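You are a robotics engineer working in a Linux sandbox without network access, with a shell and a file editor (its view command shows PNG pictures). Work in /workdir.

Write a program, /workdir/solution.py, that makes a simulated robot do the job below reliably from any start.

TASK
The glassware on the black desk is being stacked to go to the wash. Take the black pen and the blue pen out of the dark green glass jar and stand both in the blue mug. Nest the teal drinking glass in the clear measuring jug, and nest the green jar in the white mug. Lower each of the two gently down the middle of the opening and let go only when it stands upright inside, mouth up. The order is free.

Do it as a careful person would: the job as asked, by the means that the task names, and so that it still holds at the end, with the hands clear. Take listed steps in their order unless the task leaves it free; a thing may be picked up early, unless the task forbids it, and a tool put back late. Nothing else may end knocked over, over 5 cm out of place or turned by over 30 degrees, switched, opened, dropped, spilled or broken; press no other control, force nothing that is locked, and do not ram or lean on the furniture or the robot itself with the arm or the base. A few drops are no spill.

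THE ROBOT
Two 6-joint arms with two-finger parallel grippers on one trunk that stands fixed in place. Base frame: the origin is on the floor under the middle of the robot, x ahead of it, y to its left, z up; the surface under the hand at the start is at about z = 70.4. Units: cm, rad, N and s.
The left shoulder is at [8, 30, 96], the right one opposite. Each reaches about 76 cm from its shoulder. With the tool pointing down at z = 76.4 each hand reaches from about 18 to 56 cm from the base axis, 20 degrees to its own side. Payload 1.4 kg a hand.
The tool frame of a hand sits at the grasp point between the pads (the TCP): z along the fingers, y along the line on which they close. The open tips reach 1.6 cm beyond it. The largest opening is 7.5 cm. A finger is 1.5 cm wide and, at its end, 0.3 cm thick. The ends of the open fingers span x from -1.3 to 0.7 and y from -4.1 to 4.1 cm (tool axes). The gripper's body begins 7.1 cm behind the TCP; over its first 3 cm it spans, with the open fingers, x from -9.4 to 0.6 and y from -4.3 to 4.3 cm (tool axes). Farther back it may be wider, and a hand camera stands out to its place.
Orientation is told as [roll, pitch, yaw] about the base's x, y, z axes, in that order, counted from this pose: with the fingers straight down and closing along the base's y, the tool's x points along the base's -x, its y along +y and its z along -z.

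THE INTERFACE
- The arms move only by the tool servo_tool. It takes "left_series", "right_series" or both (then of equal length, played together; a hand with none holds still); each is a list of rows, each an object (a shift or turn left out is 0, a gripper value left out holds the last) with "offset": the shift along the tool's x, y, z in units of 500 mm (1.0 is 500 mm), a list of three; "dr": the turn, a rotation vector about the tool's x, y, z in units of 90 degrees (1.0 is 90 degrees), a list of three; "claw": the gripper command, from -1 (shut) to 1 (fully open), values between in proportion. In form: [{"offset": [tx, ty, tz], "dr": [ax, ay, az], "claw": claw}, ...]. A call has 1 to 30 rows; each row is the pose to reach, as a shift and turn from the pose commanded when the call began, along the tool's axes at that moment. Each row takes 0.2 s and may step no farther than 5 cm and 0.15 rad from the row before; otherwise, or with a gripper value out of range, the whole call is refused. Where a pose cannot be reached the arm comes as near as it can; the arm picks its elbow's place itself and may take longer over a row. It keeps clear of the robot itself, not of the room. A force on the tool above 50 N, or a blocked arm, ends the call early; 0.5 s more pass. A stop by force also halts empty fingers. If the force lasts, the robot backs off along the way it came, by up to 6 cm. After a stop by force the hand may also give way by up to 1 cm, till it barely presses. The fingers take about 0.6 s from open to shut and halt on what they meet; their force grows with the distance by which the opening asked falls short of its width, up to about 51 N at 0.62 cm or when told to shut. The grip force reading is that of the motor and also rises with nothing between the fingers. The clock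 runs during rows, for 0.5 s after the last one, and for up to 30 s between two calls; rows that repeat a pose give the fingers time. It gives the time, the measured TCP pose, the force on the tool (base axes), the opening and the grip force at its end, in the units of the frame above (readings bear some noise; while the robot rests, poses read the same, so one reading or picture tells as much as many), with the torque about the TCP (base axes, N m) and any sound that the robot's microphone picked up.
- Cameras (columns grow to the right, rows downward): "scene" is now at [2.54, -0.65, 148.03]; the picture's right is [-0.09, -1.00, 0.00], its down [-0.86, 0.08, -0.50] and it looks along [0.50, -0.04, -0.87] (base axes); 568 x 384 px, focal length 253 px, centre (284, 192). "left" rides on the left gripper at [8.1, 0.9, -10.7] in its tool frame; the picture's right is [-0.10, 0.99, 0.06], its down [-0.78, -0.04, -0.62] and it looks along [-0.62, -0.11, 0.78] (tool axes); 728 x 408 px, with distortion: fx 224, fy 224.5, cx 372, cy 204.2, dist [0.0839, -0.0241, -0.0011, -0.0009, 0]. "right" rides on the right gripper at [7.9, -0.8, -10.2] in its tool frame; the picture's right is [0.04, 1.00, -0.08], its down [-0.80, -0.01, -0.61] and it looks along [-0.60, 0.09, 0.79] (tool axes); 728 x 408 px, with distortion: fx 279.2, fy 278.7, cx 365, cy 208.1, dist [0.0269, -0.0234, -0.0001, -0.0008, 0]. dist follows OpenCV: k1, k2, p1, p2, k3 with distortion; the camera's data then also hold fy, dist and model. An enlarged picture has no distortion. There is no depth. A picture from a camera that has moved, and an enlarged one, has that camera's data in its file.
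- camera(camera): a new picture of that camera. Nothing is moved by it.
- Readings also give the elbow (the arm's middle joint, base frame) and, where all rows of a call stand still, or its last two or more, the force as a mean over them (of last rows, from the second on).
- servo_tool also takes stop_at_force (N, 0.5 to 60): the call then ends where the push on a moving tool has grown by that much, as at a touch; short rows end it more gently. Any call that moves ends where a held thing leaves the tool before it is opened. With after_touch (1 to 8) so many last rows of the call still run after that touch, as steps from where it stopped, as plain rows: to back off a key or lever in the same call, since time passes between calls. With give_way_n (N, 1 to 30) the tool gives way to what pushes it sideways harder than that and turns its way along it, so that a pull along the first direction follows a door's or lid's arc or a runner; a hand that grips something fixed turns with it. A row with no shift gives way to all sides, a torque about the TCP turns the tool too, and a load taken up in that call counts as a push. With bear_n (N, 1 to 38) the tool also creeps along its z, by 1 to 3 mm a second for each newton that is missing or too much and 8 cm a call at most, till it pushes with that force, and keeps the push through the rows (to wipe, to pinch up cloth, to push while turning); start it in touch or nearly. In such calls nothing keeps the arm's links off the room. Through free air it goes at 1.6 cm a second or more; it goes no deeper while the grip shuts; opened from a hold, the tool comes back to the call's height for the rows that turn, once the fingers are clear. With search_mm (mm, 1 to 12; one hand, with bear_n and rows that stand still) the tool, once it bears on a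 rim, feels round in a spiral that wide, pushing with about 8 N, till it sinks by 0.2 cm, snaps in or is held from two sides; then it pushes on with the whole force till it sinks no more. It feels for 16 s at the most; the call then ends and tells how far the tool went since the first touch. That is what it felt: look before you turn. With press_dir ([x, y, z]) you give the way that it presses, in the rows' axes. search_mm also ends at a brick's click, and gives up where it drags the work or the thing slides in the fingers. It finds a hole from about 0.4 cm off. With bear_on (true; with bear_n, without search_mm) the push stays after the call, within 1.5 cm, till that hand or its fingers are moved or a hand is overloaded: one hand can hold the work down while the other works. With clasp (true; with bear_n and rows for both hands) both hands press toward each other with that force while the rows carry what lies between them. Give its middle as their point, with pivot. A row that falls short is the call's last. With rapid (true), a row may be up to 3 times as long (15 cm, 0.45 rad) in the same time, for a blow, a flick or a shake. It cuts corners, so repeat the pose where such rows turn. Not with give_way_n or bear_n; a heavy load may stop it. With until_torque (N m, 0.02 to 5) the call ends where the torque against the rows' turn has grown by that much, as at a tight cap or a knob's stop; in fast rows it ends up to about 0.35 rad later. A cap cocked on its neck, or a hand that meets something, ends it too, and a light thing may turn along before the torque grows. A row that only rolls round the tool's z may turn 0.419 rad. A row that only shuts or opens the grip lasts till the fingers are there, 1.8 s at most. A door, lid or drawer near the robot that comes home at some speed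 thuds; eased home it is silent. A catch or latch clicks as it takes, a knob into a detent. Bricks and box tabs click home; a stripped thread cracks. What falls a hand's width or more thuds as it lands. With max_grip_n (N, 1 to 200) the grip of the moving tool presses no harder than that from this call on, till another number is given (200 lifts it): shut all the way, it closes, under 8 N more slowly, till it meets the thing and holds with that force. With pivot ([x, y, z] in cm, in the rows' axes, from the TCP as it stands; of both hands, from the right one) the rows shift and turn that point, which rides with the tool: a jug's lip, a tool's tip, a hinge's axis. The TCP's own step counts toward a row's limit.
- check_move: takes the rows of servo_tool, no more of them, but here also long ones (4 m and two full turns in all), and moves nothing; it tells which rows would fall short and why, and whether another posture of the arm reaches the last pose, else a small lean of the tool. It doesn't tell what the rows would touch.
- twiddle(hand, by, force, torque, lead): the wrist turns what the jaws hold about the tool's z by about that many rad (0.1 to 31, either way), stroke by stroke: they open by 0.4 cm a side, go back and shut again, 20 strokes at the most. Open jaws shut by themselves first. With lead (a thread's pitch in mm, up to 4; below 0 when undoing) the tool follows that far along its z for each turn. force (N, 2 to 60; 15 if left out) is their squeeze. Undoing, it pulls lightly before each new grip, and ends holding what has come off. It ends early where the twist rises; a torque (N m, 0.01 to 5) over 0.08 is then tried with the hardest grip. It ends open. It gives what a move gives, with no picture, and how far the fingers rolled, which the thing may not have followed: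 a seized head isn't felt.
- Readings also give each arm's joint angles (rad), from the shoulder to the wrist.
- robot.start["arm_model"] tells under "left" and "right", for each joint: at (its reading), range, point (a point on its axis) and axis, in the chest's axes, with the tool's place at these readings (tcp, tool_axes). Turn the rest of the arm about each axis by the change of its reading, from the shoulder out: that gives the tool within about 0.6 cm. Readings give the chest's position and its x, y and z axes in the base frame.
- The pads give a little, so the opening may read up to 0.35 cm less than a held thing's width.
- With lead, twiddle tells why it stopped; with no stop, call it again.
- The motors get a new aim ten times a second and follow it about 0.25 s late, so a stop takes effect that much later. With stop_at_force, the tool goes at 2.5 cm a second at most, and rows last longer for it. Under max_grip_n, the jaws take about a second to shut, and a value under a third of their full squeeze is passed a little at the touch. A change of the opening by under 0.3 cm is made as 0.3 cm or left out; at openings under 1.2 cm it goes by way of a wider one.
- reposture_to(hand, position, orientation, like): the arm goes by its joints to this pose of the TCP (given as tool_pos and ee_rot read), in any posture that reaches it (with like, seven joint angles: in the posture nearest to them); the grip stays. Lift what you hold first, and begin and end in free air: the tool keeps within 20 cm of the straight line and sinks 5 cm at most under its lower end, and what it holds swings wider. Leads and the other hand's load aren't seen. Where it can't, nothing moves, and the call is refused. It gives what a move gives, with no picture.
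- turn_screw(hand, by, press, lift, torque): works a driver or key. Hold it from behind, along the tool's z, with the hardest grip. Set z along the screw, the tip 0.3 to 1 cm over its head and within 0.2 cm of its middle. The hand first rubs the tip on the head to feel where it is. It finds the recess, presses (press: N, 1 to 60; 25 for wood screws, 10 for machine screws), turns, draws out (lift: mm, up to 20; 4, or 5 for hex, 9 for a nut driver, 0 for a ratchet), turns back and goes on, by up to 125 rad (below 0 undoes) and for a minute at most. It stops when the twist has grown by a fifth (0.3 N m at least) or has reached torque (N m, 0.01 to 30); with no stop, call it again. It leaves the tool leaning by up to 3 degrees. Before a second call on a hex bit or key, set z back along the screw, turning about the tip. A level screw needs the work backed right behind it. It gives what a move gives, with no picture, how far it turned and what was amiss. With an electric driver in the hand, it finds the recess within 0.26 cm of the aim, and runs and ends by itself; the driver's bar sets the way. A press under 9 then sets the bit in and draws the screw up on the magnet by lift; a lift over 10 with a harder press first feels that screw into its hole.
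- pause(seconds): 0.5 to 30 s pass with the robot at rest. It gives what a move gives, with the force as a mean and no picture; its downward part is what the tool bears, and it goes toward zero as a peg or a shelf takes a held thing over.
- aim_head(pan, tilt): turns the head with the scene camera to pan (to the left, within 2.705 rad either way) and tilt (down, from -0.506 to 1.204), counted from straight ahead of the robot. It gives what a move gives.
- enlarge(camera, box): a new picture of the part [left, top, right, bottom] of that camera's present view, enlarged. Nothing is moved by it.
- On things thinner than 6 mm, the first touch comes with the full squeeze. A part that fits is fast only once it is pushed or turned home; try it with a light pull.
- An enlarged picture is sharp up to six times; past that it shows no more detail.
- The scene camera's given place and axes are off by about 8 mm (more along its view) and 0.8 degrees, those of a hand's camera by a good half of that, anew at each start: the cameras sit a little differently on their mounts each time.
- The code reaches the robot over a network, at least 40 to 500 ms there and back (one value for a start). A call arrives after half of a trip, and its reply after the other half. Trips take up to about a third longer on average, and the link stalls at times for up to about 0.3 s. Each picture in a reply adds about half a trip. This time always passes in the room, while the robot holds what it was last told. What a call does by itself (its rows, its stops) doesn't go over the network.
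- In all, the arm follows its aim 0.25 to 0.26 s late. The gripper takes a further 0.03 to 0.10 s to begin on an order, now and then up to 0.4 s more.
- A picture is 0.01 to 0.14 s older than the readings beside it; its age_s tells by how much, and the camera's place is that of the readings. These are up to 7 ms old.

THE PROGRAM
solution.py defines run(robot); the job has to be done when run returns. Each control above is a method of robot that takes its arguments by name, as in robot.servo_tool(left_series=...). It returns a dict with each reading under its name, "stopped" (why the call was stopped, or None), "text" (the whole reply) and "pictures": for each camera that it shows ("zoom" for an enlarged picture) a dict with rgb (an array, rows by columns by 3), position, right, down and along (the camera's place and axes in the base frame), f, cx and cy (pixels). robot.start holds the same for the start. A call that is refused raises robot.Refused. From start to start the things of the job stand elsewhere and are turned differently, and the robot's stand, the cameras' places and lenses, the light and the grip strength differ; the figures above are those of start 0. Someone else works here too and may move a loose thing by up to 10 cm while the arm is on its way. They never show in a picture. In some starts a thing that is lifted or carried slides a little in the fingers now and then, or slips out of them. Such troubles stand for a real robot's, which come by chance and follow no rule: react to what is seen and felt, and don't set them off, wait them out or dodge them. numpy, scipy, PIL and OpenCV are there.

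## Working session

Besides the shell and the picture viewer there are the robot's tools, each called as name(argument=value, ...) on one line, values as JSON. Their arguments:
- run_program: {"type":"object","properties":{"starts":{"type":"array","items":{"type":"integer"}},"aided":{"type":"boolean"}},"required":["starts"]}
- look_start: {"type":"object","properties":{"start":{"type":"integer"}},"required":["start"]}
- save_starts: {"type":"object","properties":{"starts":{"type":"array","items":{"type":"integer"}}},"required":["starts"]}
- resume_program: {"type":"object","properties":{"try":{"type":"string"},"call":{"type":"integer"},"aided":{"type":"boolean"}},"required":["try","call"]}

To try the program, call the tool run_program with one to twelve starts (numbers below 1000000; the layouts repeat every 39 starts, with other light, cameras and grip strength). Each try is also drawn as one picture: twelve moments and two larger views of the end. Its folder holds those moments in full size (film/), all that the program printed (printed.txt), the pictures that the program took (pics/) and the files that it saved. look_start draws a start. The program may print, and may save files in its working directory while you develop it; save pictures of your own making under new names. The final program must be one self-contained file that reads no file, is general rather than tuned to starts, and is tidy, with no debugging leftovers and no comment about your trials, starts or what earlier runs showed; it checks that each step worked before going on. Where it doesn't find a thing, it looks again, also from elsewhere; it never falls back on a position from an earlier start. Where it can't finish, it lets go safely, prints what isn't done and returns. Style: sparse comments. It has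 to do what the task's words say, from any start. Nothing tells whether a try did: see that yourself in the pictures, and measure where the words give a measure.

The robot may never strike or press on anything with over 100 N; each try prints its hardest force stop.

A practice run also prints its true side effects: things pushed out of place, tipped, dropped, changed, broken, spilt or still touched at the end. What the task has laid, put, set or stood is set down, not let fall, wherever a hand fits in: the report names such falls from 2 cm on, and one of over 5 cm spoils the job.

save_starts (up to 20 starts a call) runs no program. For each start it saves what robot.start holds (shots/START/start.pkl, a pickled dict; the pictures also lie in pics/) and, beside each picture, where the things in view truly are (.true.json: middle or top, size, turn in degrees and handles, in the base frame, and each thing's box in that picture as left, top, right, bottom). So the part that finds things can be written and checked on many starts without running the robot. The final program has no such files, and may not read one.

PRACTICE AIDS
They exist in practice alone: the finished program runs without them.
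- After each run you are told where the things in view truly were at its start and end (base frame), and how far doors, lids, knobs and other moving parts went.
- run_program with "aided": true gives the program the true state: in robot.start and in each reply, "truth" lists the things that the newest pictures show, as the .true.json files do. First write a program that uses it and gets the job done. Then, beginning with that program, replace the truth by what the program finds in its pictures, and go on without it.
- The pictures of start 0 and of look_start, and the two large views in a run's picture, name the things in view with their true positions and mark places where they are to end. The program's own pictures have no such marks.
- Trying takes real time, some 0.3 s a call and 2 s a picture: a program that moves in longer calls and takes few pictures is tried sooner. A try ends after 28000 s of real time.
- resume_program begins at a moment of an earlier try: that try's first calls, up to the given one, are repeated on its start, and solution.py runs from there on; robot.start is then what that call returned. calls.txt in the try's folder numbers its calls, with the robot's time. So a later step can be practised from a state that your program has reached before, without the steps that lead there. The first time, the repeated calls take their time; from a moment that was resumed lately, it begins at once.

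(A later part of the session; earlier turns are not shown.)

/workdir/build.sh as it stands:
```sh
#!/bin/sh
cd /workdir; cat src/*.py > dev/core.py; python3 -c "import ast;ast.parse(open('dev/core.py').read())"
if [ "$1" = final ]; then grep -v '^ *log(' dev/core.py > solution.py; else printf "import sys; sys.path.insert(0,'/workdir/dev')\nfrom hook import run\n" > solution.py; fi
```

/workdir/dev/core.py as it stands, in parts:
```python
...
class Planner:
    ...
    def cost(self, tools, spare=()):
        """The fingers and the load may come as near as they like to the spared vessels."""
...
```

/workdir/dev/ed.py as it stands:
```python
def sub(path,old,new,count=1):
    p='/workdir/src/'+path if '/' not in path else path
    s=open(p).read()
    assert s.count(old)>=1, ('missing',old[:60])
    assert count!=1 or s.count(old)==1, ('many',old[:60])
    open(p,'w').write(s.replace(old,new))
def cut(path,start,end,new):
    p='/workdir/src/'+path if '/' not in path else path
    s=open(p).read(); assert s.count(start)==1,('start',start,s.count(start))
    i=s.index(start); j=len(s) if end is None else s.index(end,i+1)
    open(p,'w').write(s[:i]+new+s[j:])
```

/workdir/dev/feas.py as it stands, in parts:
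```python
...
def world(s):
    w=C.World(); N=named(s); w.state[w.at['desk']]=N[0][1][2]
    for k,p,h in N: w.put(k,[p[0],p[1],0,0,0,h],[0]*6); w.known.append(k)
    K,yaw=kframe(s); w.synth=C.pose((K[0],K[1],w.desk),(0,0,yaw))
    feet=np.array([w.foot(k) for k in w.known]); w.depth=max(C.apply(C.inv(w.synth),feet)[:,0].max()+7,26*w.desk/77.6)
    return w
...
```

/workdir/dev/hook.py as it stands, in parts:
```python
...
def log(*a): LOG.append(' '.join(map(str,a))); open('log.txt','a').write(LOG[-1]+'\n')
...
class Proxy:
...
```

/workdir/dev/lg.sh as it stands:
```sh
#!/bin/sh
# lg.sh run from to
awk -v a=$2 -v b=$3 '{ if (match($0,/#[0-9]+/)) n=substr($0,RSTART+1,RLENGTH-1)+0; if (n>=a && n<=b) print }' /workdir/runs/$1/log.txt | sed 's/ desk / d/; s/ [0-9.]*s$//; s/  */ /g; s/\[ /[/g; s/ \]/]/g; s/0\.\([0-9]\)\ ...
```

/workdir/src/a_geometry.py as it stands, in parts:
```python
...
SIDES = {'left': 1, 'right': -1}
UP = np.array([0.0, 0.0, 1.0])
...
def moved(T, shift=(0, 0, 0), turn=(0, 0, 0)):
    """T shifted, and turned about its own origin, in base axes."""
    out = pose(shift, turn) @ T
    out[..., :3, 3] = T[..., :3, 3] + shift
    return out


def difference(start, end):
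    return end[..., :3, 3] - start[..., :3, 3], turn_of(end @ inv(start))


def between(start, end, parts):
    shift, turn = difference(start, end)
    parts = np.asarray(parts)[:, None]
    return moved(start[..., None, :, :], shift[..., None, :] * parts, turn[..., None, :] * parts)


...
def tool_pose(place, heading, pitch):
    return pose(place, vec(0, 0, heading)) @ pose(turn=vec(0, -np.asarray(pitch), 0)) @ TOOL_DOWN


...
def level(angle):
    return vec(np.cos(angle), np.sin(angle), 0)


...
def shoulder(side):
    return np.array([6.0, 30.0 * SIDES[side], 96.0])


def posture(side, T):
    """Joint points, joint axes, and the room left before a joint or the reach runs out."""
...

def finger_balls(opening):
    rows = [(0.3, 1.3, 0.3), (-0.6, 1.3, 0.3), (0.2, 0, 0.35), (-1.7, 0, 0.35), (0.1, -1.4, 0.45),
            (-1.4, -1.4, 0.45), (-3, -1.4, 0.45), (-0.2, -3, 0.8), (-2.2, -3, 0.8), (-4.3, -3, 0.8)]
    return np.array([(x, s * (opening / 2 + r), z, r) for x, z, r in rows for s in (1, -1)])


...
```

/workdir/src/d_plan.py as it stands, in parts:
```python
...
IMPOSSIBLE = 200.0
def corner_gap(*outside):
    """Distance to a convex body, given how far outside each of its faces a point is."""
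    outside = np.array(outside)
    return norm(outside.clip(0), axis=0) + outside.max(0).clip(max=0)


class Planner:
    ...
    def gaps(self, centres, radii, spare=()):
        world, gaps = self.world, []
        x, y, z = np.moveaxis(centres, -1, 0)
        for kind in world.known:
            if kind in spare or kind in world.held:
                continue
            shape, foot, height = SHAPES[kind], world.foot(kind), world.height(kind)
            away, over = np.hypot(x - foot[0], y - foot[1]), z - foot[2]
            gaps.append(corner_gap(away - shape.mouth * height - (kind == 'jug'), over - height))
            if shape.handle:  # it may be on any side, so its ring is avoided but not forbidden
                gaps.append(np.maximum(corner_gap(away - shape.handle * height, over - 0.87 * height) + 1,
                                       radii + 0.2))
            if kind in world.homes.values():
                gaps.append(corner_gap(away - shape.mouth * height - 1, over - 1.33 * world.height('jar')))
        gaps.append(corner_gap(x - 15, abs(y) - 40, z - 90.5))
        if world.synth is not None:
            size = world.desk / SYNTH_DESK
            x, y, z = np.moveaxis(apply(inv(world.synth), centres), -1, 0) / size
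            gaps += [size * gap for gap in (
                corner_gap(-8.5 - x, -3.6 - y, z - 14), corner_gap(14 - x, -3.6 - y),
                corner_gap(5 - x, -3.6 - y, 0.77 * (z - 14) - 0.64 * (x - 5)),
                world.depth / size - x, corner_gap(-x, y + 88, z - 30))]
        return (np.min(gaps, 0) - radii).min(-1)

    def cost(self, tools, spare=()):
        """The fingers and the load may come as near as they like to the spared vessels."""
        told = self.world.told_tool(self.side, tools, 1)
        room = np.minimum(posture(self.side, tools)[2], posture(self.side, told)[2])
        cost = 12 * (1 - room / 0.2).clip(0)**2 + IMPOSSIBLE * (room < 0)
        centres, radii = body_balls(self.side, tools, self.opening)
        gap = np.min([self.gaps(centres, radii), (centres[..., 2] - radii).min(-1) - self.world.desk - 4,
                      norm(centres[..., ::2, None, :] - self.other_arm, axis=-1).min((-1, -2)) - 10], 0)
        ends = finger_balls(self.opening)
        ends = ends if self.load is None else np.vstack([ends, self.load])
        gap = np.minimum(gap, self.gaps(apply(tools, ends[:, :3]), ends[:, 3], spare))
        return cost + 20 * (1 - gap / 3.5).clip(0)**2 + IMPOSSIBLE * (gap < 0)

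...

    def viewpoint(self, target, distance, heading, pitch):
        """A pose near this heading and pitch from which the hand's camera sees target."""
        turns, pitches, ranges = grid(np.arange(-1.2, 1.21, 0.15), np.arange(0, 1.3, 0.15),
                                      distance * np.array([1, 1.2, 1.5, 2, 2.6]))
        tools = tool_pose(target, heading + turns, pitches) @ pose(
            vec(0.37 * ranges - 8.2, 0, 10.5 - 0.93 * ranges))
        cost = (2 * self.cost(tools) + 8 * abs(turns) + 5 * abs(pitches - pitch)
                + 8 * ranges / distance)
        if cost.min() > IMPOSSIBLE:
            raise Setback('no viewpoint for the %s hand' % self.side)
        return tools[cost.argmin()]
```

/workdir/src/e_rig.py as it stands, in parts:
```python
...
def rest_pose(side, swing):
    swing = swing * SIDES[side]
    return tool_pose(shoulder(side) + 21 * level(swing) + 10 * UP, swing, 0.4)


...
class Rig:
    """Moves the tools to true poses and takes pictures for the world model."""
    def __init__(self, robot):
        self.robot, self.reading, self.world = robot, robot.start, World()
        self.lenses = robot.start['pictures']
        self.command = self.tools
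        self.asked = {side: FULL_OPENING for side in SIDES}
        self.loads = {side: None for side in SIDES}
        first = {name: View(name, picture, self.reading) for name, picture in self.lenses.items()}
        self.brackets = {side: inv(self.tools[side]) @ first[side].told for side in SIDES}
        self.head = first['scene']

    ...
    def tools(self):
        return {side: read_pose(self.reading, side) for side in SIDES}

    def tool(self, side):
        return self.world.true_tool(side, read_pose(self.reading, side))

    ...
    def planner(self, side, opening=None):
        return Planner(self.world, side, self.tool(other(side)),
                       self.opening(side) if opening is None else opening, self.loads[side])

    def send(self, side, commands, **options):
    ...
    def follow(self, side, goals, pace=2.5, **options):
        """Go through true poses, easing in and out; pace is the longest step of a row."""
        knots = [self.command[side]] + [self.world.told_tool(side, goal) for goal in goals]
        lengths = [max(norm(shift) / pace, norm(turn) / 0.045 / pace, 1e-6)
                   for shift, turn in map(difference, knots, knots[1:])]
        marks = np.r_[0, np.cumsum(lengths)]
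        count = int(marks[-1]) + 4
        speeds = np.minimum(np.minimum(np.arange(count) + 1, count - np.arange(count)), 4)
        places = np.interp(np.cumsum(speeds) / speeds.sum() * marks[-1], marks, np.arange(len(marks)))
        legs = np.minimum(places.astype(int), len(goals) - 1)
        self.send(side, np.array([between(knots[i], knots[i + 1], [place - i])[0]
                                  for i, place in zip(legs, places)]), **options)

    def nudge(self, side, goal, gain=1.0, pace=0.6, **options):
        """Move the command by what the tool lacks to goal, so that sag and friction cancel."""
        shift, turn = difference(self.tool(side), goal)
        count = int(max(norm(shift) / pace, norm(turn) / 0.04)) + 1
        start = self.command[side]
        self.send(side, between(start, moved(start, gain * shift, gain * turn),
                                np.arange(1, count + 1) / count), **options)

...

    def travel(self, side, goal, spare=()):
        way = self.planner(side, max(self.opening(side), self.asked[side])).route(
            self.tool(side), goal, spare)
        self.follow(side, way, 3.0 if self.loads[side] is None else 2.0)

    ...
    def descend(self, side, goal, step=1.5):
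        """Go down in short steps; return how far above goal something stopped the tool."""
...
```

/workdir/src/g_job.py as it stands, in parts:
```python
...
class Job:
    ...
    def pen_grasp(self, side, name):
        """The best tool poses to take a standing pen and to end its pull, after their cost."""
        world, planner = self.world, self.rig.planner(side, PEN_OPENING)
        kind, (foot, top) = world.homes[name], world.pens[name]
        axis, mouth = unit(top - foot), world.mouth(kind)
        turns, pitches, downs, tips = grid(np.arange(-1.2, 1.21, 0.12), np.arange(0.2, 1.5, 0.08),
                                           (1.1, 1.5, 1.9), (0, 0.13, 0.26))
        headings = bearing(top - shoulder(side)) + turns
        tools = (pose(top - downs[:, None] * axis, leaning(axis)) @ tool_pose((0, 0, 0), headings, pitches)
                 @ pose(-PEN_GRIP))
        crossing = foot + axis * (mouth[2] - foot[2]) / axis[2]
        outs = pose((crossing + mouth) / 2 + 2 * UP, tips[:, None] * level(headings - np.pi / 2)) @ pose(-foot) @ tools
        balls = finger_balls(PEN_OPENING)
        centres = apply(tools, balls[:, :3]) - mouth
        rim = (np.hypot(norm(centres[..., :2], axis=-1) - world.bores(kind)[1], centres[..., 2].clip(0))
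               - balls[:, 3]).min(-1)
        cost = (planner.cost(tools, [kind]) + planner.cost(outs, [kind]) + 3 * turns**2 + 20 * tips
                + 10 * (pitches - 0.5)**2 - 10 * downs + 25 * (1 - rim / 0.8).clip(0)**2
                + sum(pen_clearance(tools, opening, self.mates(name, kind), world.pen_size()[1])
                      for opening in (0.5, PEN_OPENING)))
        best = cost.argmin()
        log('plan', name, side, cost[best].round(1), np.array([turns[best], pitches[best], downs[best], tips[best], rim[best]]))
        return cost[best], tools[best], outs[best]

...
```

```bash
cd /workdir/dev && python3 - <<'E'
from ed import *
sub('d_plan.py',"""                world.depth / size - x, corner_gap(-x, y + 88, z - 30))]""",
"""                corner_gap(13.5 - x, -7.5 - y, 25 - z), corner_gap(-27 - x, x + 13, 23 - y, z - 35),
                world.depth / size - x, corner_gap(-x, y + 88, z - 30))]""")
sub('d_plan.py',"cost = 12 * (1 - room / 0.2).clip(0)**2 + IMPOSSIBLE * (room < 0)","cost = 25 * (1 - room / 0.2).clip(0)**2 + IMPOSSIBLE * (room < 0)")
cut('d_plan.py',"\n    def viewpoint(",None,"\n\n")
sub('a_geometry.py',"def finger_balls(opening):",'''def jacobian(side, T):
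    """Shift and turn of the tool, in a row for each joint."""
    points, axes, _ = posture(side, T)
    return np.concatenate([np.cross(axes, T[..., None, :3, 3] - points), axes], -1)


def joint_steps(side, start, end):
    return np.concatenate(difference(start, end)) @ np.linalg.pinv(jacobian(side, between(start, end, [0.5])[0]))


def finger_balls(opening):''')
sub('e_rig.py',"""    return tool_pose(shoulder(side) + 21 * level(swing) + 10 * UP, swing, 0.4)""",
"""    raised = max(swing * SIDES[side], 0)
    return tool_pose(shoulder(side) + 20 * level(swing) + (10 + 7 * raised) * UP, swing, 0.4 + 0.36 * raised)""")
sub('e_rig.py',"""        self.loads = {side: None for side in SIDES}
""","""        self.loads = {side: None for side in SIDES}
        self.play = {}
""")
sub('e_rig.py',"""                                  for i, place in zip(legs, places)]), **options)
""","""                                  for i, place in zip(legs, places)]), **options)
        self.play.pop(side, None)
""")
cut('e_rig.py',"    def nudge(","    def travel(",'''    def nudge(self, side, goal, pace=0.6):
        """Step to a nearby true pose, leading each joint by the lag that its friction causes."""
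        before, (shift, turn) = self.tools[side], difference(self.tool(side), goal)
        wanted = joint_steps(side, before, moved(before, shift, turn))
        lag = joint_steps(side, before, self.command[side])
        usual = np.array([2, 0.2 * norm(before[:3, 3] - shoulder(side)), 4, 4, 3, 3]) / 1000
        low, high = self.play.get(side, (-usual, usual))
        low, high = np.minimum(low, lag), np.maximum(high, lag)
        lead = ((np.where(wanted > 0, high, low) - lag) * (abs(wanted) / 0.003).clip(0, 1)) @ jacobian(side, before)
        start = moved(self.command[side], lead[:3], lead[3:])
        count = int(max(norm(shift) / pace, norm(turn) / 0.04)) + 1
        self.send(side, between(start, moved(start, shift, turn), np.arange(count + 1) / count))
        went = joint_steps(side, before, self.tools[side])
        lag = joint_steps(side, self.tools[side], self.command[side])
        self.play[side] = (np.where(went < -0.001, lag, low - 0.003 * (wanted < -0.002)),
                           np.where(went > 0.001, lag, high + 0.003 * (wanted > 0.002)))
        log('nudge', ' | '.join('%3.0f %3.0f %3.0f' % tuple(1000 * v) for v in np.c_[wanted, went, lag]), difference(goal, self.tool(side))[0])

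    def settle(self, side, goal, within=0.1):
        for _ in range(5):
            shift, turn = difference(self.tool(side), goal)
            if norm(shift * (1, 1, 0.5)) < within and norm(turn) < 0.08 * within:
                break
            self.nudge(side, goal)

''')
E
cat > /workdir/dev/t5.py <<'E'
import hook as H, core as C, numpy as np
def run(robot):
    rig=C.Rig(H.Proxy(robot)); rng=np.random.default_rng(1)
    for x,z,p in ((45,98,.4),(62,100,.7),(73,101,1.1)):
        T=C.tool_pose((x,-25,z),0.1,p); rig.follow('right',[T])
        for i in range(5):
            G=C.moved(T,rng.normal(size=3)*.4,rng.normal(size=3)*.01); rig.settle('right',G)
        rig.descend('right',C.moved(G,-4.5*C.UP)); rig.settle('right',C.moved(G,-4.5*C.UP)); rig.nudge('right',G)
E
cd /workdir && sh build.sh && printf "import sys; sys.path.insert(0,'/workdir/dev')\nfrom t5 import run\n" > solution.py
```

```text
(no output)
```

run_program(starts=[0])

```text
start 0: the program crashed; ended at 55 s after 35 calls; force stops 0; side effects: none; picture: runs/010_start0/film.png
truly, at the start (base frame, cm): pen middle [70.6, 7.0, 78.2], turned -122.0 degrees; mug middle [57.8, -3.1, 74.8], turned 86.0 degrees; pen middle [71.9, 4.3, 78.2], turned 84.0 degrees; drinking glass middle [41.3, -34.5, 77.0], turned 40.0 degrees; measuring jug middle [40.8, -15.0, 77.8], turned 60.0 degrees; pen jar middle [71.0, 5.8, 75.9], turned 83.0 degrees; mug middle [45.2, 10.2, 74.8], turned 10.0 degrees; synthesizer high e key middle [50.0, 29.8, 80.2], turned to -0.0 degrees (shut 0.0, open 4.0); synthesizer high f key middle [49.8, 27.6, 80.2], turned to -0.0 degrees (shut 0.0, open 4.0); synthesizer high d key middle [50.2, 32.1, 80.2], turned to -0.0 degrees (shut 0.0, open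 4.0); synthesizer high g key middle [49.5, 25.3, 80.2], turned to -0.0 degrees (shut 0.0, open 4.0); synthesizer high c key middle [50.4, 34.3, 80.2], turned to -0.0 degrees (shut 0.0, open 4.0); synthesizer high a key middle [49.3, 23.1, 80.2], turned to -0.0 degrees (shut 0.0, open 4.0); synthesizer mid b key middle [50.7, 36.6, 80.2], turned to -0.0 degrees (shut 0.0, open 4.0); synthesizer high b key middle [49.1, 20.8, 80.2], turned to -0.0 degrees (shut 0.0, open 4.0); synthesizer high d sharp key middle [54.2, 30.5, 81.1], turned to -0.0 degrees (shut 0.0, open 4.0)
truly, at the end (base frame, cm): pen middle [70.6, 7.0, 78.2], turned -122.0 degrees; mug middle [57.8, -3.1, 74.8], turned 86.0 degrees; pen middle [71.9, 4.3, 78.2], turned 84.0 degrees; drinking glass middle [41.3, -34.5, 77.0], turned 40.0 degrees; measuring jug middle [40.8, -15.0, 77.8], turned 60.0 degrees; pen jar middle [71.0, 5.8, 75.9], turned 83.0 degrees; mug middle [45.2, 10.2, 74.8], turned 10.0 degrees; synthesizer high e key middle [50.0, 29.8, 80.2], turned to -0.0 degrees (shut 0.0, open 4.0); synthesizer high f key middle [49.8, 27.6, 80.2], turned to -0.0 degrees (shut 0.0, open 4.0); synthesizer high d key middle [50.2, 32.1, 80.2], turned to -0.0 degrees (shut 0.0, open 4.0); synthesizer high g key middle [49.5, 25.3, 80.2], turned to -0.0 degrees (shut 0.0, open 4.0); synthesizer high c key middle [50.4, 34.3, 80.2], turned to -0.0 degrees (shut 0.0, open 4.0); synthesizer high a key middle [49.3, 23.1, 80.2], turned to -0.0 degrees (shut 0.0, open 4.0); synthesizer mid b key middle [50.7, 36.6, 80.2], turned to -0.0 degrees (shut 0.0, open 4.0); synthesizer high b key middle [49.1, 20.8, 80.2], turned to -0.0 degrees (shut 0.0, open 4.0); synthesizer high d sharp key middle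 [54.2, 30.5, 81.1], turned to -0.0 degrees (shut 0.0, open 4.0)
truly, parts that move: synthesizer high e key turns from 0 (shut) to 4 (open) degrees: -0 at the start, -0 to -0 on the way, -0 at the end; synthesizer high f key turns from 0 (shut) to 4 (open) degrees: -0 at the start, -0 to -0 on the way, -0 at the end; synthesizer high d key turns from 0 (shut) to 4 (open) degrees: -0 at the start, -0 to -0 on the way, -0 at the end; synthesizer high g key turns from 0 (shut) to 4 (open) degrees: -0 at the start, -0 to -0 on the way, -0 at the end; synthesizer high c key turns from 0 (shut) to 4 (open) degrees: -0 at the start, -0 to -0 on the way, -0 at the end; synthesizer high a key turns from 0 (shut) to 4 (open) degrees: -0 at the start, -0 to -0 on the way, -0 at the end; synthesizer mid b key turns from 0 (shut) to 4 (open) degrees: -0 at the start, -0 to -0 on the way, -0 at the end; synthesizer high b key turns from 0 (shut) to 4 (open) degrees: -0 at the start, -0 to -0 on the way, -0 at the end
Traceback (most recent call last):
  File "/workdir/dev/t5.py", line 5, in run
    T=C.tool_pose((x,-25,z),0.1,p); rig.follow('right',[T])
                                    ~~~~~~~~~~^^^^^^^^^^^^^
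  File "/workdir/dev/core.py", line 934, in follow
    self.send(side, np.array([between(knots[i], knots[i + 1], [place - i])[0]
    ~~~~~~~~~^^^^^^^^^^^^^^^^^^^^^^^^^^^^^^^^^^^^^^^^^^^^^^^^^^^^^^^^^^^^^^^^
  File "/workdir/dev/core.py", line 922, in send
    raise Stopped(self.reading['stopped'] or 'the %s arm fell short' % side)
core.Stopped: the right arm fell short
```

```bash
cd /workdir && cat runs/010_start0/log.txt | cut -c1-150
```

```text
 . #2 nudge  17  17   4 |   8   8   8 | -41 -46  -7 |  19  20   3 | -16 -16  -3 |   6   7   2 [0.08 0.02 0.13]
 . #3 nudge   0   2   2 |  -0  -1   7 |   5   7   2 |  -1  -2   2 |  -0  -2  -2 |  -1   0  -2 [-0.04  0.05 -0.04]
  settled #3 right [ 0.04 -0.05  0.04] [ 0.1 -0.  -0. ] F [1.4, -0.6, 2.4]
 . #4 nudge -10  -8  -4 | -24 -24  -9 |  31  32   0 | -18 -15  -2 |  18  14   7 |  -4  -1  -6 [-0.11 -0.   -0.04]
 . #5 nudge  -2   0  -6 |   0   0  -8 |  -1   1  -3 |  -4  -1  -4 |   4  -0  12 |  -3   0  -9 [-0.11  0.01 -0.06]
 . #6 nudge  -2  -1  -7 |   0  -0  -6 |  -2  -2  -5 |  -3  -3  -4 |   4   2  14 |  -3  -5  -7 [0.01 0.01 0.01]
  settled #6 right [-0.01 -0.01 -0.01] [ 0.2  0.1 -0.1] F [-2.8, 1.2, -2.8]
 . #7 nudge -10 -16  -3 |  -5  -5 -10 |  20  19   2 | -14 -15  -3 |   5  17   2 |   3   3   2 [ 0.05 -0.02  0.04]
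 . #8 nudge   6   5   2 |   0  -2  -8 |   1   3   0 |   1   0  -0 | -11  -9  -4 |   0   0   2 [-0.03  0.03  0.02]
  settled #8 right [ 0.03 -0.03 -0.02] [-0.1  0.  -0. ] F [3.1, 0.4, -0.2]
 . #9 nudge   2   1   3 |  14  11  10 | -27 -21 -11 |  28  26   5 |  -4  -3  -6 | -14 -13  -7 [-0.09 -0.01 -0.05]
  settled #9 right [0.09 0.01 0.05] [-0.1 -0.1  0. ] F [-0.5, -0.4, -1.4]
 . #10 nudge -13 -16  -1 | -40 -37 -11 |  53  47   7 | -24 -22  -6 |  -2  -5  -3 |  -6 -11  -2 [ 0.11 -0.15  0.07]
 . #11 nudge   3   4   1 |  -3  -2 -13 |   7   5   8 |  -3  -2  -7 |   3   3   2 |   4   1   5 [ 0.    0.04 -0.02]
  settled #11 right [-0.   -0.04  0.02] [ 0.  -0.1 -0.2] F [4.4, 1.1, 3.1]
 . #12 nudge  -0  -1   1 |   1   0  -3 |  58  54  12 | -60 -56 -11 |  -0   0   1 |   1  -1   6 [ 0.02 -0.01  0.14]
 . #12 descend [ 0.02 -0.01  0.14] [ 0.06 -0.09  0.22] [2.2, 0.2, 2.3]
 . #13 nudge  -0   1   0 |   5   9   8 |  58  63   6 | -63 -67  -6 |  -1  -0  -0 |   2   6   3 [-0.02  0.06 -0.22]
 . #13 descend [-0.02  0.06 -0.22] [ 0.04 -0.02  0.46] [0.5, -0.7, 2.2]
 . #14 nudge  -2  -2   0 |   4   9   5 |  46  40  11 | -54 -51  -9 |  -0  -1   0 |  -2   0  -3 [ 0.08 -0.    0.01]
 . #14 descend [ 0.08 -0.    0.01] [0.12 0.02 0.47] [0.2, 0.2, 2.1]
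  settled #14 right [-0.08  0.   -0.01] [-0.  -0.1  0.2] F [0.2, 0.2, 2.1]
 . #15 nudge   0   1  -0 | -19 -14 -14 | -154 -166  -4 | 172 174   5 |   1   0   1 |  -2  -1  -6 [0.26 0.05 0.17]
 . #17 nudge -21 -21  -4 |  64  58  19 | -94 -77 -23 |  44  34  15 |  37  35   8 |  -9  -8  -4 [-0.07 -0.03 -0.13]
  settled #17 right [0.07 0.03 0.13] [ 0.1 -0.   0.1] F [-9.1, 0.3, -4.0]
 . #18 nudge   5   3   5 | -85 -85 -10 | 141 145  -1 | -73 -74  -2 | -26 -17 -12 |   1   2  -2 [-0.05 -0.   -0.15]
 . #19 nudge   3   3   4 |   0  -2  -6 |  -4 -29  -0 |   1   5  -0 |  -9 -13  -7 |  -0  -0  -3 [ 0.3  -0.    0.98]
 . #20 nudge  -1  -2   2 |   2   3  13 |  24  29  -6 |  -4 -15   9 |   5   8   5 |  -0  -2  -2 [ 0.16  0.01 -0.07]
 . #21 nudge   1  -0   4 |  -1  -1   8 |  -4   8 -19 |  11  -1  20 |  -3  -5  -5 |   1  -0  -0 [ 0.04 -0.1  -0.33]
 . #22 nudge   1   2   3 |   0   3   6 | -13 -17 -15 |  11  23   9 |   2  -1   3 |   2   1  -0 [-0.16 -0.03 -0.14]
  settled #22 right [0.16 0.03 0.14] [ 0.2 -0.6  0.1] F [-5.1, -0.7, -1.8]
 . #23 nudge   4   5   3 |  26  17  15 | -46 -49 -12 |  22  18  13 |   2   1   4 |   3  -1   4 [0.11 0.03 0.64]
 . #24 nudge  -1  -1   2 |   8   6  18 |   3   1 -10 |   4   7  11 |   0  -1   5 |   5   2   7 [-0.03 -0.02  0.2 ]
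 . #25 nudge  -0  -0   2 |   3   5  16 |   2  -3  -5 |  -3   2   4 |   1   2   3 |   3   3   7 [-0.01  0.03  0.01]
  settled #25 right [ 0.01 -0.03 -0.01] [-0.1 -0.1 -0.1] F [-1.4, -0.5, 0.1]
 . #26 nudge  17  16   3 |  34  37  14 | -68 -65  -9 |  40  38   6 | -19 -11  -5 |   8   9   5 [-0.01  0.09 -0.23]
 . #27 nudge   1   3   2 |  -3   0  -7 |  -3  -9  -3 |   1   9  -1 |  -8 -13  -1 |  -2   2   1 [-0.06  0.03 -0.01]
  settled #27 right [ 0.06 -0.03  0.01] [ 0.1 -0.2  0.2] F [-2.7, -0.1, -2.8]
 . #28 nudge -20 -14  -4 | -29 -15 -23 |  51  29  19 | -47 -29 -19 |  22  20   6 | -15 -11  -3 [-0.    0.32 -0.16]
 . #29 nudge  -6  -7  -3 | -14 -22 -15 |  22  36   4 | -18 -30  -6 |   2   2   6 |  -4   0  -8 [ 0.02 -0.03  0.07]
 . #30 nudge   1   1  -2 |   8  11  11 | -14 -15  -3 |  13  11   1 |   0   4   2 |  -5  -7  -6 [ 0.05  0.05 -0.1 ]
  settled #30 right [-0.05 -0.05  0.1 ] [-0.1 -0.  -0.2] F [-8.5, 0.3, -2.8]
 . #31 nudge   0  -0  -1 | -19 -16 -18 |  91  83  13 | -73 -65 -14 |  -1   0  -1 |   1  -0  -3 [-0.01 -0.    0.06]
 . #31 descend [-0.01 -0.    0.06] [-0.01  0.08 -0.66] [8.2, 0.8, 2.1]
 . #32 nudge   0  -1   1 | -14 -14 -18 |  85  85  14 | -74 -73 -15 |  -3  -1  -3 |   2   1   0 [-0.01 -0.04  0.02]
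 . #32 descend [-0.01 -0.04  0.02] [-0.02  0.01 -0.64] [13.5, 1.2, 2.9]
 . #33 nudge   1   2   1 |  -5  -7 -17 |  68  70  12 | -63 -68 -10 |  -3  -3  -4 |   2   1   1 [0.05 0.03 0.04]
 . #33 descend [0.05 0.03 0.04] [ 0.03  0.03 -0.59] [7.3, 0.0, 1.8]
  settled #33 right [-0.05 -0.03 -0.04] [ 0.   0.2 -0.1] F [7.3, 0.0, 1.8]
 . #34 nudge  -1  -2   1 |  32  21  20 | -234 -209 -24 | 205 187  17 |   0   1  -5 |   1  -0   3 [-0.05 -0.05 -0.09]
 . #35 resync [ 6.65 -0.15  0.48] [-0.01 -0.26  0.13] 0
```

```bash
cd /workdir/dev && python3 - <<'E'
from ed import *
cut('e_rig.py',"        lead = ((np.where(wanted > 0","        went = joint_steps",'''        lead = (np.where(wanted > 0, high, low) - lag) * (abs(wanted) / 0.004).clip(0, 0.8)
        start = moved(self.command[side], *np.split(lead @ jacobian(side, before), 2))
        count = int(max(norm(shift), 15 * abs(wanted).max()) / pace) + 1
        self.send(side, np.concatenate([
            between(self.command[side], start, [0.7]),
            between(start, moved(start, shift, turn), np.arange(1, count + 1) / count)]))
''')
sub('g_job.py',"""cost = (planner.cost(tools, [kind]) + planner.cost(outs, [kind]) + 3""","""cost = (planner.cost(np.array([tools, moved(tools, 4.5 * axis), outs]), [kind]).sum(0) + 3""")
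E
cd /workdir && sh build.sh && cd dev && python3 feas.py | cut -c1-150
```

```text
 0 | glass r p0.35   0   2 | jar l p1.05   4   0 | pen l 32 [0.48 1.16 1.1  0.13 1.65] put -6.6 0.4s
 1 | glass l p0.45   1   2 | jar l p1.10   8   2 | pen l 52 [-0.    1.48  1.9   0.13  1.31] put -5.9 0.3s
 2 | glass r p0.35   0   2 | jar l p0.40   4   0 | pen l -12 [-0.    0.76  1.9   0.    0.78] put -6.6 0.3s
 3 | glass r p0.35   0   1 | jar l p0.75   5   0 | pen l 86 [0.96 1.08 1.1  0.13 1.66] put -6.6 0.3s
 4 | glass r p0.55   0   4 | jar l p1.10   6   0 | pen l 1 [-0.12  1.08  1.9   0.13  1.13] put -6.6 0.3s
 5 | glass r p0.35   0   2 | jar l p0.60   1   1 | pen l -7 [0.12 0.76 1.5  0.   1.37] put -6.6 0.3s
 6 | glass r p0.65   0   5 | jar l p1.35  10   1 | pen l 15 [-0.36  1.4   1.9   0.13  1.71] put -5.9 0.3s
 7 | glass r p0.45   0   2 | jar l p1.00   9   0 | pen l 27 [0.24 1.08 1.1  0.13 2.17] put -6.6 0.3s
 8 | glass r p0.60   0   7 | jar r p1.25   8   1 | pen l 1 [-0.6   1.32  1.9   0.13  1.29] put -4.4 0.4s
9 no truth
10 | glass r p0.50   0   3 | jar l p1.15  30   0 | pen l 32 [0.12 1.16 1.9  0.13 1.76] put -6.6 0.3s
11 no truth
12 | glass r p0.35   0   1 | jar l p0.60   1   0 | pen l 18 [0.12 0.76 1.9  0.   1.07] put -6.6 0.4s
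13 | glass r p0.35   0   2 | jar l p0.65   1   0 | pen l 36 [0.36 1.   1.5  0.26 1.76] put -6.6 0.4s
14 | glass r p0.35   0   2 | jar l p1.15   4   1 | pen l 17 [0.12 1.24 1.9  0.   0.88] put -6.4 0.4s
15 | glass r p0.35   0   2 | jar l p0.95  10   0 | pen l 46 [0.36 1.   1.5  0.   1.28] put -6.6 0.4s
16 | glass l p0.70   1   8 | jar l p0.50   0   0 | pen l 43 [0.36 0.84 1.5  0.26 1.67] put -6.6 0.4s
17 no truth
18 | glass r p0.50   0   3 | jar l p0.80   3   0 | pen l -7 [-0.12  0.84  1.9   0.    1.13] put -6.6 0.4s
19 no truth
20 no truth
21 no truth
22 | glass r p0.35   0   2 | jar l p0.60   4   1 | pen l -11 [-0.    0.76  1.9   0.    1.07] put -6.6 0.4s
23 | glass r p0.35   0   1 | jar r p0.85   4   0 | pen l -10 [-0.    0.76  1.9   0.    0.65] put -6.6 0.4s
24 | glass r p0.35   0   2 | jar l p0.90   7   0 | pen l -10 [-0.12  0.84  1.9   0.    0.97] put -6.6 0.4s
25 | glass r p0.40   0   3 | jar l p1.30  20   5 | pen l 2 [-0.    0.92  1.9   0.13  1.14] put -6.6 0.3s
26 | glass l p0.40   0   2 | jar l p0.50   3   2 | pen l 1 [0.6  0.76 1.5  0.   1.59] put -6.6 0.4s
27 | glass r p0.50   0   3 | jar l p1.15   8   0 | pen l 7 [-0.    1.16  1.1   0.13  2.22] put -6.6 0.4s
28 | glass r p0.35   0   2 | jar r p1.20   9   2 | pen r 52 [0.48 1.4  1.1  0.13 1.92] put -6.6 0.4s
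29 | glass r p0.35   0   2 | jar r p1.25  12   0 | pen l 4 [0.12 1.08 1.1  0.13 2.1 ] put -6.6 0.3s
30 no truth
31 | glass r p0.35   0   2 | jar l p0.70   2   0 | pen l -12 [-0.    0.76  1.9   0.    0.7 ] put -6.6 0.4s
32 | glass r p0.45   0   3 | jar l p1.10  13   0 | pen l 8 [-0.    1.08  1.9   0.13  1.55] put -6.6 0.4s
33 | glass r p0.35   0   2 | jar l p1.00   7   0 | pen l 0 [-0.    1.    1.9   0.13  0.86] put -6.6 0.3s
34 | glass r p0.45   0   3 | jar r p1.40  35   6 | pen l 22 [0.12 1.   1.9  0.13 1.32] put -6.6 0.4s
35 | glass l p0.35   0   2 | jar l p0.65   1   1 | pen l -2 [0.6  0.76 1.5  0.   1.21] put -6.6 0.3s
36 | glass r p0.55   0   4 | jar l p1.30  10   1 | pen l 8 [-0.24  1.48  1.9   0.    1.54] put -6.0 0.4s
37 | glass r p0.40   0   3 | jar l p1.10   7   2 | pen l 13 [0.12 1.16 1.9  0.13 1.14] put -6.6 0.4s
38 | glass r p0.35   0   2 | jar l p0.95 271   0 | pen l 10 [0.12 1.   1.5  0.13 1.08] put -6.6 0.4s
```

run_program(starts=[0], aided=true)

```text
start 0: the program ran to its end; ended at 350 s after 226 calls; force stops 0; side effects: pen jar is still touched; picture: runs/011_start0/film.png
truly, at the start (base frame, cm): pen middle [70.6, 7.0, 78.2], turned -122.0 degrees; mug middle [57.8, -3.1, 74.8], turned 86.0 degrees; pen middle [71.9, 4.3, 78.2], turned 84.0 degrees; drinking glass middle [41.3, -34.5, 77.0], turned 40.0 degrees; measuring jug middle [40.8, -15.0, 77.8], turned 60.0 degrees; pen jar middle [71.0, 5.8, 75.9], turned 83.0 degrees; mug middle [45.2, 10.2, 74.8], turned 10.0 degrees; synthesizer high e key middle [50.0, 29.8, 80.2], turned to -0.0 degrees (shut 0.0, open 4.0); synthesizer high f key middle [49.8, 27.6, 80.2], turned to -0.0 degrees (shut 0.0, open 4.0); synthesizer high d key middle [50.2,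 32.1, 80.2], turned to -0.0 degrees (shut 0.0, open 4.0); synthesizer high g key middle [49.5, 25.3, 80.2], turned to -0.0 degrees (shut 0.0, open 4.0); synthesizer high c key middle [50.4, 34.3, 80.2], turned to -0.0 degrees (shut 0.0, open 4.0); synthesizer high a key middle [49.3, 23.1, 80.2], turned to -0.0 degrees (shut 0.0, open 4.0); synthesizer mid b key middle [50.7, 36.6, 80.2], turned to -0.0 degrees (shut 0.0, open 4.0); synthesizer high b key middle [49.1, 20.8, 80.2], turned to -0.0 degrees (shut 0.0, open 4.0); synthesizer high d sharp key middle [54.2, 30.5, 81.1], turned to -0.0 degrees (shut 0.0, open 4.0)
truly, at the end (base frame, cm): pen middle [58.6, -5.7, 77.0], turned -156.0 degrees; mug middle [57.8, -3.1, 74.8], turned 86.0 degrees; pen middle [57.2, -3.4, 77.1], turned 70.0 degrees; drinking glass middle [40.1, -16.4, 77.4], turned 70.0 degrees; measuring jug middle [40.8, -15.0, 77.8], turned 60.0 degrees; pen jar middle [70.1, 6.6, 76.1], turned 77.0 degrees; mug middle [45.2, 10.2, 74.8], turned 10.0 degrees; synthesizer tempo knob middle [65.5, 22.8, 88.9], turned to 0.0 degrees (shut 0.0, open 270.0); synthesizer volume knob middle [60.4, 22.5, 84.8], turned to 0.0 degrees (shut 0.0, open 270.0); synthesizer high a sharp key middle [53.3, 21.5, 81.1], turned to -0.0 degrees (shut 0.0, open 4.0); coiled data cable middle [57.7, -15.2, 70.5]; synthesizer spread knob middle [65.9, 27.2, 88.9], turned to 270.0 degrees (shut 0.0, open 270.0); synthesizer high g sharp key middle [53.5, 23.8, 81.1], turned to -0.0 degrees (shut 0.0, open 4.0); synthesizer release knob middle [61.0, 28.4, 84.8], turned to 0.0 degrees (shut 0.0, open 270.0); synthesizer high b key middle [49.1, 20.8, 80.2], turned to -0.0 degrees (shut 0.0, open 4.0); synthesizer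 high f sharp key middle [53.7, 26.0, 81.1], turned to -0.0 degrees (shut 0.0, open 4.0)
truly, parts that move: synthesizer high e key turns from 0 (shut) to 4 (open) degrees: -0 at the start, -0 to -0 on the way, -0 at the end; synthesizer high f key turns from 0 (shut) to 4 (open) degrees: -0 at the start, -0 to -0 on the way, -0 at the end; synthesizer high d key turns from 0 (shut) to 4 (open) degrees: -0 at the start, -0 to -0 on the way, -0 at the end; synthesizer high g key turns from 0 (shut) to 4 (open) degrees: -0 at the start, -0 to -0 on the way, -0 at the end; synthesizer high c key turns from 0 (shut) to 4 (open) degrees: -0 at the start, -0 to -0 on the way, -0 at the end; synthesizer high a key turns from 0 (shut) to 4 (open) degrees: -0 at the start, -0 to -0 on the way, -0 at the end; synthesizer mid b key turns from 0 (shut) to 4 (open) degrees: -0 at the start, -0 to -0 on the way, -0 at the end; synthesizer high b key turns from 0 (shut) to 4 (open) degrees: -0 at the start, -0 to -0 on the way, -0 at the end
^^^^^^^^^^^^^^^^^^^^^^^^^^^^^^^^^^^
  File "/workdir/dev/core.py", line 922, in send
    raise Stopped(self.reading['stopped'] or 'the %s arm fell short' % side)
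core.Stopped: the left arm fell short

>> #153 the fingers met something over the blue pen
>> #165 the fingers met something over the blue pen
>> #226 the left arm fell short
```

```bash
cd /workdir && sh dev/lg.sh 011_start0 95 230 170 | grep -v -e nudge -e 'obs #'
```

```text
 route right [27. -30. 106.] [27. -31. 106.] [27. -31. 106.] [27. -32. 106.] head 0.72 pitch 0.80
 route left [26. 24. 106.] [26. 27. 106.] [27. 30. 106.] [27. 32. 106.] head -0.53 pitch 0.80
 pen #100 blue pen 0.99 [71.09 4.78 71.25 71.58 4.59 85.2] lean 2 [(11.4, 10), (9.7, 9), (8.7, 7)]
 pen #100 black pen 0.87 [70.07 7.33 71.25 70.07 7.33 85.2] lean 0 [(7.9, 9), (8.3, 7), (8.3, 8)]
 . #102 plan blue pen left 8.9 [0.48 1.32 1.9 0. 0.91]
 . #102 plan black pen left 4.1 [0.6 1.24 1.9 0.13 0.86]
 . #102 plan blue pen right 17.2 [-0.36 1.4 1.9 0.13 0.93]
 . #102 plan black pen right 10.9 [-0.24 1.32 1.9 0.13 0.89]
 route left [27. 32. 106.] [35. 22. 110.] [58. -3. 96.] [69. 7. 88.] head 0.26 pitch 1.24
 settled #104 left [-0.26 0.07 -0.12] [0.2 0.3 0.1] F [-10.1, 5.0, 1.5]
 pen #105 blue pen 0.82 [70.81 4.37 71.25 71.54 4.61 85.19] lean 3 [(0.0, 0), (6.2, 7), (8.5, 7)]
 pen #105 black pen 0.84 [70.26 7.29 71.25 69.97 7.22 85.2] lean 1 [(0.0, 0), (8.0, 7), (7.2, 8)]
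 settled #112 left [-0.11 0.08 -0.22] [0.2 0.1 0.] F [-1.7, 1.0, 0.5]
 . #113 descend [0.15 -0.02 0.38] [0.23 -0.08 1.12] [-2.3, 0.8, 1.8]
 . #114 descend [0.02 -0.02 0.01] [0.26 -0.09 1.13] [-0.6, -0.1, 2.1]
 . #115 descend [-0.07 0.03 -0.17] [0.18 -0.07 0.96] [-0.1, 0.3, 1.1]
 . #116 descend [-0.03 -0.02 -0.05] [0.16 -0.09 0.91] [1.3, -0.1, 1.3]
 settled #116 left [0.03 0.02 0.05] [-0. 0.1 0.] F [1.3, -0.1, 1.3]
 grip #117 left 0 -> 0.99 23.1
 grip #118 left 0 -> 0.99 23.3
 . #122 stand -6.6 0.12 5.5 1.1
 route left [68. 6. 95.] [65. 3. 112.] [60. -5. 102.] [59. -6. 94.] head -0.47 pitch 1.06
 pen #124 black pen 0.53 [58.34 -5.38 82.74 60.13 -7.03 96.49] lean 10 [(1.2, 4), (11.1, 14), (8.8, 16)]
 . #126 held pen 0.5347597315572178 [-0.05 -0. 0.1 -0.12 0. 0.3] 0.99
 . #126 stand -6.6 0.12 5.5 1.1
 settled #127 left [0.08 0.03 0.19] [-0. -0.1 0.1] F [-10.9, 7.8, -1.2]
 . #128 descend [0. -0.01 0.08] [-0.11 -0.18 0.99] [1.2, -1.4, 1.4]
 . #129 descend [0.09 -0.06 0.05] [-0.02 -0.25 1.04] [4.0, -3.1, 2.6]
 . #130 descend [0.02 0.04 -0.1] [0.01 -0.21 0.93] [-0.5, -0.5, 1.6]
 . #131 descend [0.04 -0.03 0.07] [0.07 -0.21 1.] [-2.0, 1.0, 2.0]
 . #132 descend [-0.03 -0.07 -0.04] [0.04 -0.28 0.96] [-1.0, 1.1, 1.4]
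 grip #133 left 2.5 -> 2.48 0.0
 route left [60. -7. 88.] [49. 3. 96.] [33. 23. 103.] [27. 32. 106.] head -0.77 pitch 0.80
 pen #136 black pen 0.79 [55.77 -2.93 71.29 61.29 -7.9 83.1] lean 32 [(14.0, 16), (10.2, 12), (9.8, 11)]
 pen #139 blue pen 0.99 [71.2 4.82 71.2 71.6 4.57 85.14] lean 2 [(11.3, 10), (9.6, 9), (8.7, 7)]
 . #141 plan blue pen left 4.1 [0.36 1.16 1.9 0.13 0.86]
 . #141 plan blue pen right 30.5 [-0.48 1.48 1.5 0.13 1.35]
 route left [27. 32. 106.] [35. 22. 104.] [59. 4. 95.] [71. 5. 88.] head -0.01 pitch 1.13
 settled #143 left [0.03 0.08 -0.25] [0.2 0.1 0.4] F [-4.8, 2.8, 1.2]
 pen #144 blue pen 0.94 [70.84 4.58 71.13 71.85 4.7 85.06] lean 4 [(0.0, 0), (9.6, 8), (8.3, 7)]
 settled #151 left [0.06 0.04 0.04] [-0.4 -0.3 0.] F [6.9, -2.4, -0.5]
 . #152 descend [0.06 0. 0.78] [0.02 0.01 -0.31] [6.6, -3.1, -0.7]
 . #153 descend [0.07 -0.04 1.16] [0.09 -0.02 0.85] [1.5, -2.8, 1.5]
>> #153 the fingers met something over the blue pen
 route left [71. 5. 86.] [63. 3. 99.] [35. 24. 105.] [27. 32. 106.] head -0.53 pitch 0.80
 pen #155 blue pen 0.99 [71.07 4.83 71.13 71.73 4.55 85.08] lean 3 [(11.3, 10), (9.6, 9), (8.6, 7)]
 . #157 plan blue pen left 6.7 [0.36 1.24 1.9 0.13 0.87]
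 . #157 plan blue pen right 34.4 [-0.48 1.48 1.9 0.13 0.96]
 route left [27. 32. 106.] [32. 23. 102.] [56. 5. 94.] [71. 5. 88.] head -0.01 pitch 1.19
 settled #159 left [-0.07 -0.11 -0.18] [0.1 0.1 -0.1] F [-3.8, 0.7, 0.3]
 pen #160 blue pen 0.95 [71.08 4.53 71.14 71.95 4.74 85.08] lean 4 [(0.0, 0), (9.6, 8), (8.4, 7)]
 settled #164 left [-0.06 -0.01 0.03] [0.1 0.2 -0.] F [7.2, -3.9, -1.7]
 . #165 descend [0.12 -0.11 0.85] [0.12 -0.14 1.26] [2.8, -0.6, 1.8]
>> #165 the fingers met something over the blue pen
 route left [71. 5. 87.] [58. 5. 96.] [31. 28. 103.] [27. 32. 106.] head -0.53 pitch 0.80
 pen #167 blue pen 0.99 [71. 4.82 71.14 71.76 4.58 85.08] lean 3 [(11.3, 10), (9.7, 9), (8.6, 7)]
 . #169 plan blue pen left 6.8 [0.36 1.24 1.9 0.13 0.86]
 . #169 plan blue pen right 36.4 [-0.48 1.48 1.9 0.13 0.95]
 route left [27. 32. 106.] [36. 24. 101.] [57. 5. 95.] [71. 5. 88.] head -0.01 pitch 1.19
 settled #171 left [-0.07 0.09 -0.28] [0.5 0.5 -0.2] F [-1.7, 0.7, 1.9]
 pen #172 blue pen 0.94 [71.01 4.49 71.14 71.93 4.75 85.08] lean 4 [(0.0, 0), (9.6, 8), (8.3, 7)]
 settled #175 left [-0.03 -0.04 0.06] [-0.3 -0.1 0.1] F [-5.9, 2.5, 1.5]
 . #176 descend [0.06 -0.03 -0.26] [0.16 -0.24 1.14] [0.4, -0.8, 1.8]
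 . #177 descend [0.06 -0. 0.27] [0.23 -0.22 1.41] [-1.0, 1.4, 1.7]
 . #178 descend [-0.08 0.02 -0.17] [0.19 -0.13 1.24] [-0.2, -0.1, 1.3]
 settled #183 left [-0.05 0.01 0.05] [-0. -0. -0.1] F [-3.3, 1.1, -1.8]
 grip #184 left 0 -> 0.97 25.3
 grip #185 left 0 -> 0.97 25.2
 . #189 stand 12.0 0.24 3.93 1.1
 route left [70. 5. 96.] [66. 3. 100.] [59. -3. 102.] [55. -6. 99.] head -0.34 pitch 1.33
 pen #191 black pen 0.72 [60.06 -4.69 71.23 52.34 -4.81 82.88] lean 34 [(14.5, 13), (0.0, 0), (1.6, 8)]
 pen #191 blue pen 0.70 [57.49 -5.39 86.69 55.23 -6.88 100.39] lean 11 [(0.0, 0), (12.4, 14), (9.9, 13)]
 . #193 held pen 0.701849370525865 [-0.42 -0. 0.56 -0.13 -0. -0.25] 0.97
 . #193 stand 9.6 0.48 1.96 1.1
 settled #196 left [-0.03 -0.08 0.23] [-0. -0.2 -0.2] F [3.3, -4.0, 1.3]
 . #197 descend [-0.13 -0.06 0.03] [0.1 -0.06 0.78] [0.3, -0.1, 0.9]
 . #198 descend [-0.04 0.01 -0.06] [0.04 -0.1 0.72] [0.4, -1.4, 2.2]
 . #199 descend [0. -0.07 0.09] [0.06 -0.16 0.81] [-2.0, 1.5, 3.0]
 . #200 descend [0.03 -0.03 -0.] [0.1 -0.19 0.8] [-0.2, -1.7, 3.2]
 . #201 descend [-0.07 0.09 -0.26] [0.04 -0.11 0.54] [-0.4, -0.1, 2.6]
 grip #202 left 2.5 -> 2.46 0.0
 route left [55. -1. 88.] [46. 10. 94.] [36. 21. 100.] [27. 32. 106.] head -0.77 pitch 0.80
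 pen #205 blue pen 0.75 [60.03 -4.69 71.22 53.62 -0.93 83.04] lean 32 [(12.5, 18), (6.0, 8), (12.2, 11)]
 pen #205 black pen 0.68 [55.85 -2.89 71.22 61.41 -7.95 82.99] lean 33 [(13.7, 16), (5.7, 12), (10.5, 11)]
 . #213 plan jar left 15.8 1.05 -1
 . #213 plan jar right 293.5 1.4 1
 route left [27. 32. 106.] [29. 25. 104.] [59. 2. 94.] [71. 4. 85.] head -0.24 pitch 1.05
 settled #216 left [-0.08 -0.1 -0.16] [0.1 0.1 -0.1] F [3.0, -2.3, 0.7]
 settled #220 left [0.08 0.01 0.14] [0.1 -0.1 0.3] F [0.0, -0.4, 1.3]
 . #221 descend [-0.1 0.01 0.05] [0.09 -0.1 1.19] [-3.5, 1.8, 2.0]
 . #222 descend [-0.05 -0.02 -0.35] [0.05 -0.11 0.84] [-4.5, 2.5, 2.3]
 . #223 descend [-0.04 0.01 -0.05] [0.01 -0.11 0.78] [-4.8, 2.1, 2.2]
 settled #223 left [0.04 -0.01 0.05] [-0.1 -0.3 -0.] F [-4.8, 2.1, 2.2]
 grip #224 left 0 -> 0.9 51.2
 grip #225 left 0 -> 0.9 50.7
 . #226 resync [0.73 -0.27 2.92] [-0.02 -0.05 0.01] 0
>> #226 the left arm fell short
Traceback (most recent call last):
 File "/workdir/dev/hook.py", line 54, in run
 try: C.run(Proxy(robot))
 ~~~~~^^^^^^^^^^^^^^
 File "/workdir/dev/core.py", line 1384, in run
 job.attempt(job.nest, 'jar', 'white')
 ~~~~~~~~~~~^^^^^^^^^^^^^^^^^^^^^^^^^^
 File "/workdir/dev/core.py", line 1368, in attempt
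 return step(*things)
 File "/workdir/dev/core.py", line 1241, in nest
 self.lower_vessel(self.pick_vessel(kind, target), kind, target)
 ~~~~~~~~~~~~~~~~^^^^^^^^^^^^^^
 File "/workdir/dev/core.py", line 1199, in pick_vessel
 self.send(side, np.concatenate([
 ~~~~~~~~~^^^^^^^^^^^^^^^^^^^^^^^
 File "/workdir/dev/core.py", line 922, in send
 raise Stopped(self.reading['stopped'] or 'the %s arm fell short' % side)
core.Stopped: the left arm fell short

END glass[39.95 -16.17 70.75 13.42] blue[57.61 -4.49 70.31 8.83] jar[0. 0. 70.31 11.16] white[43.32 10.22 70.31 8.82] jug[39.85 -16.06 70.31 14.98] real
```

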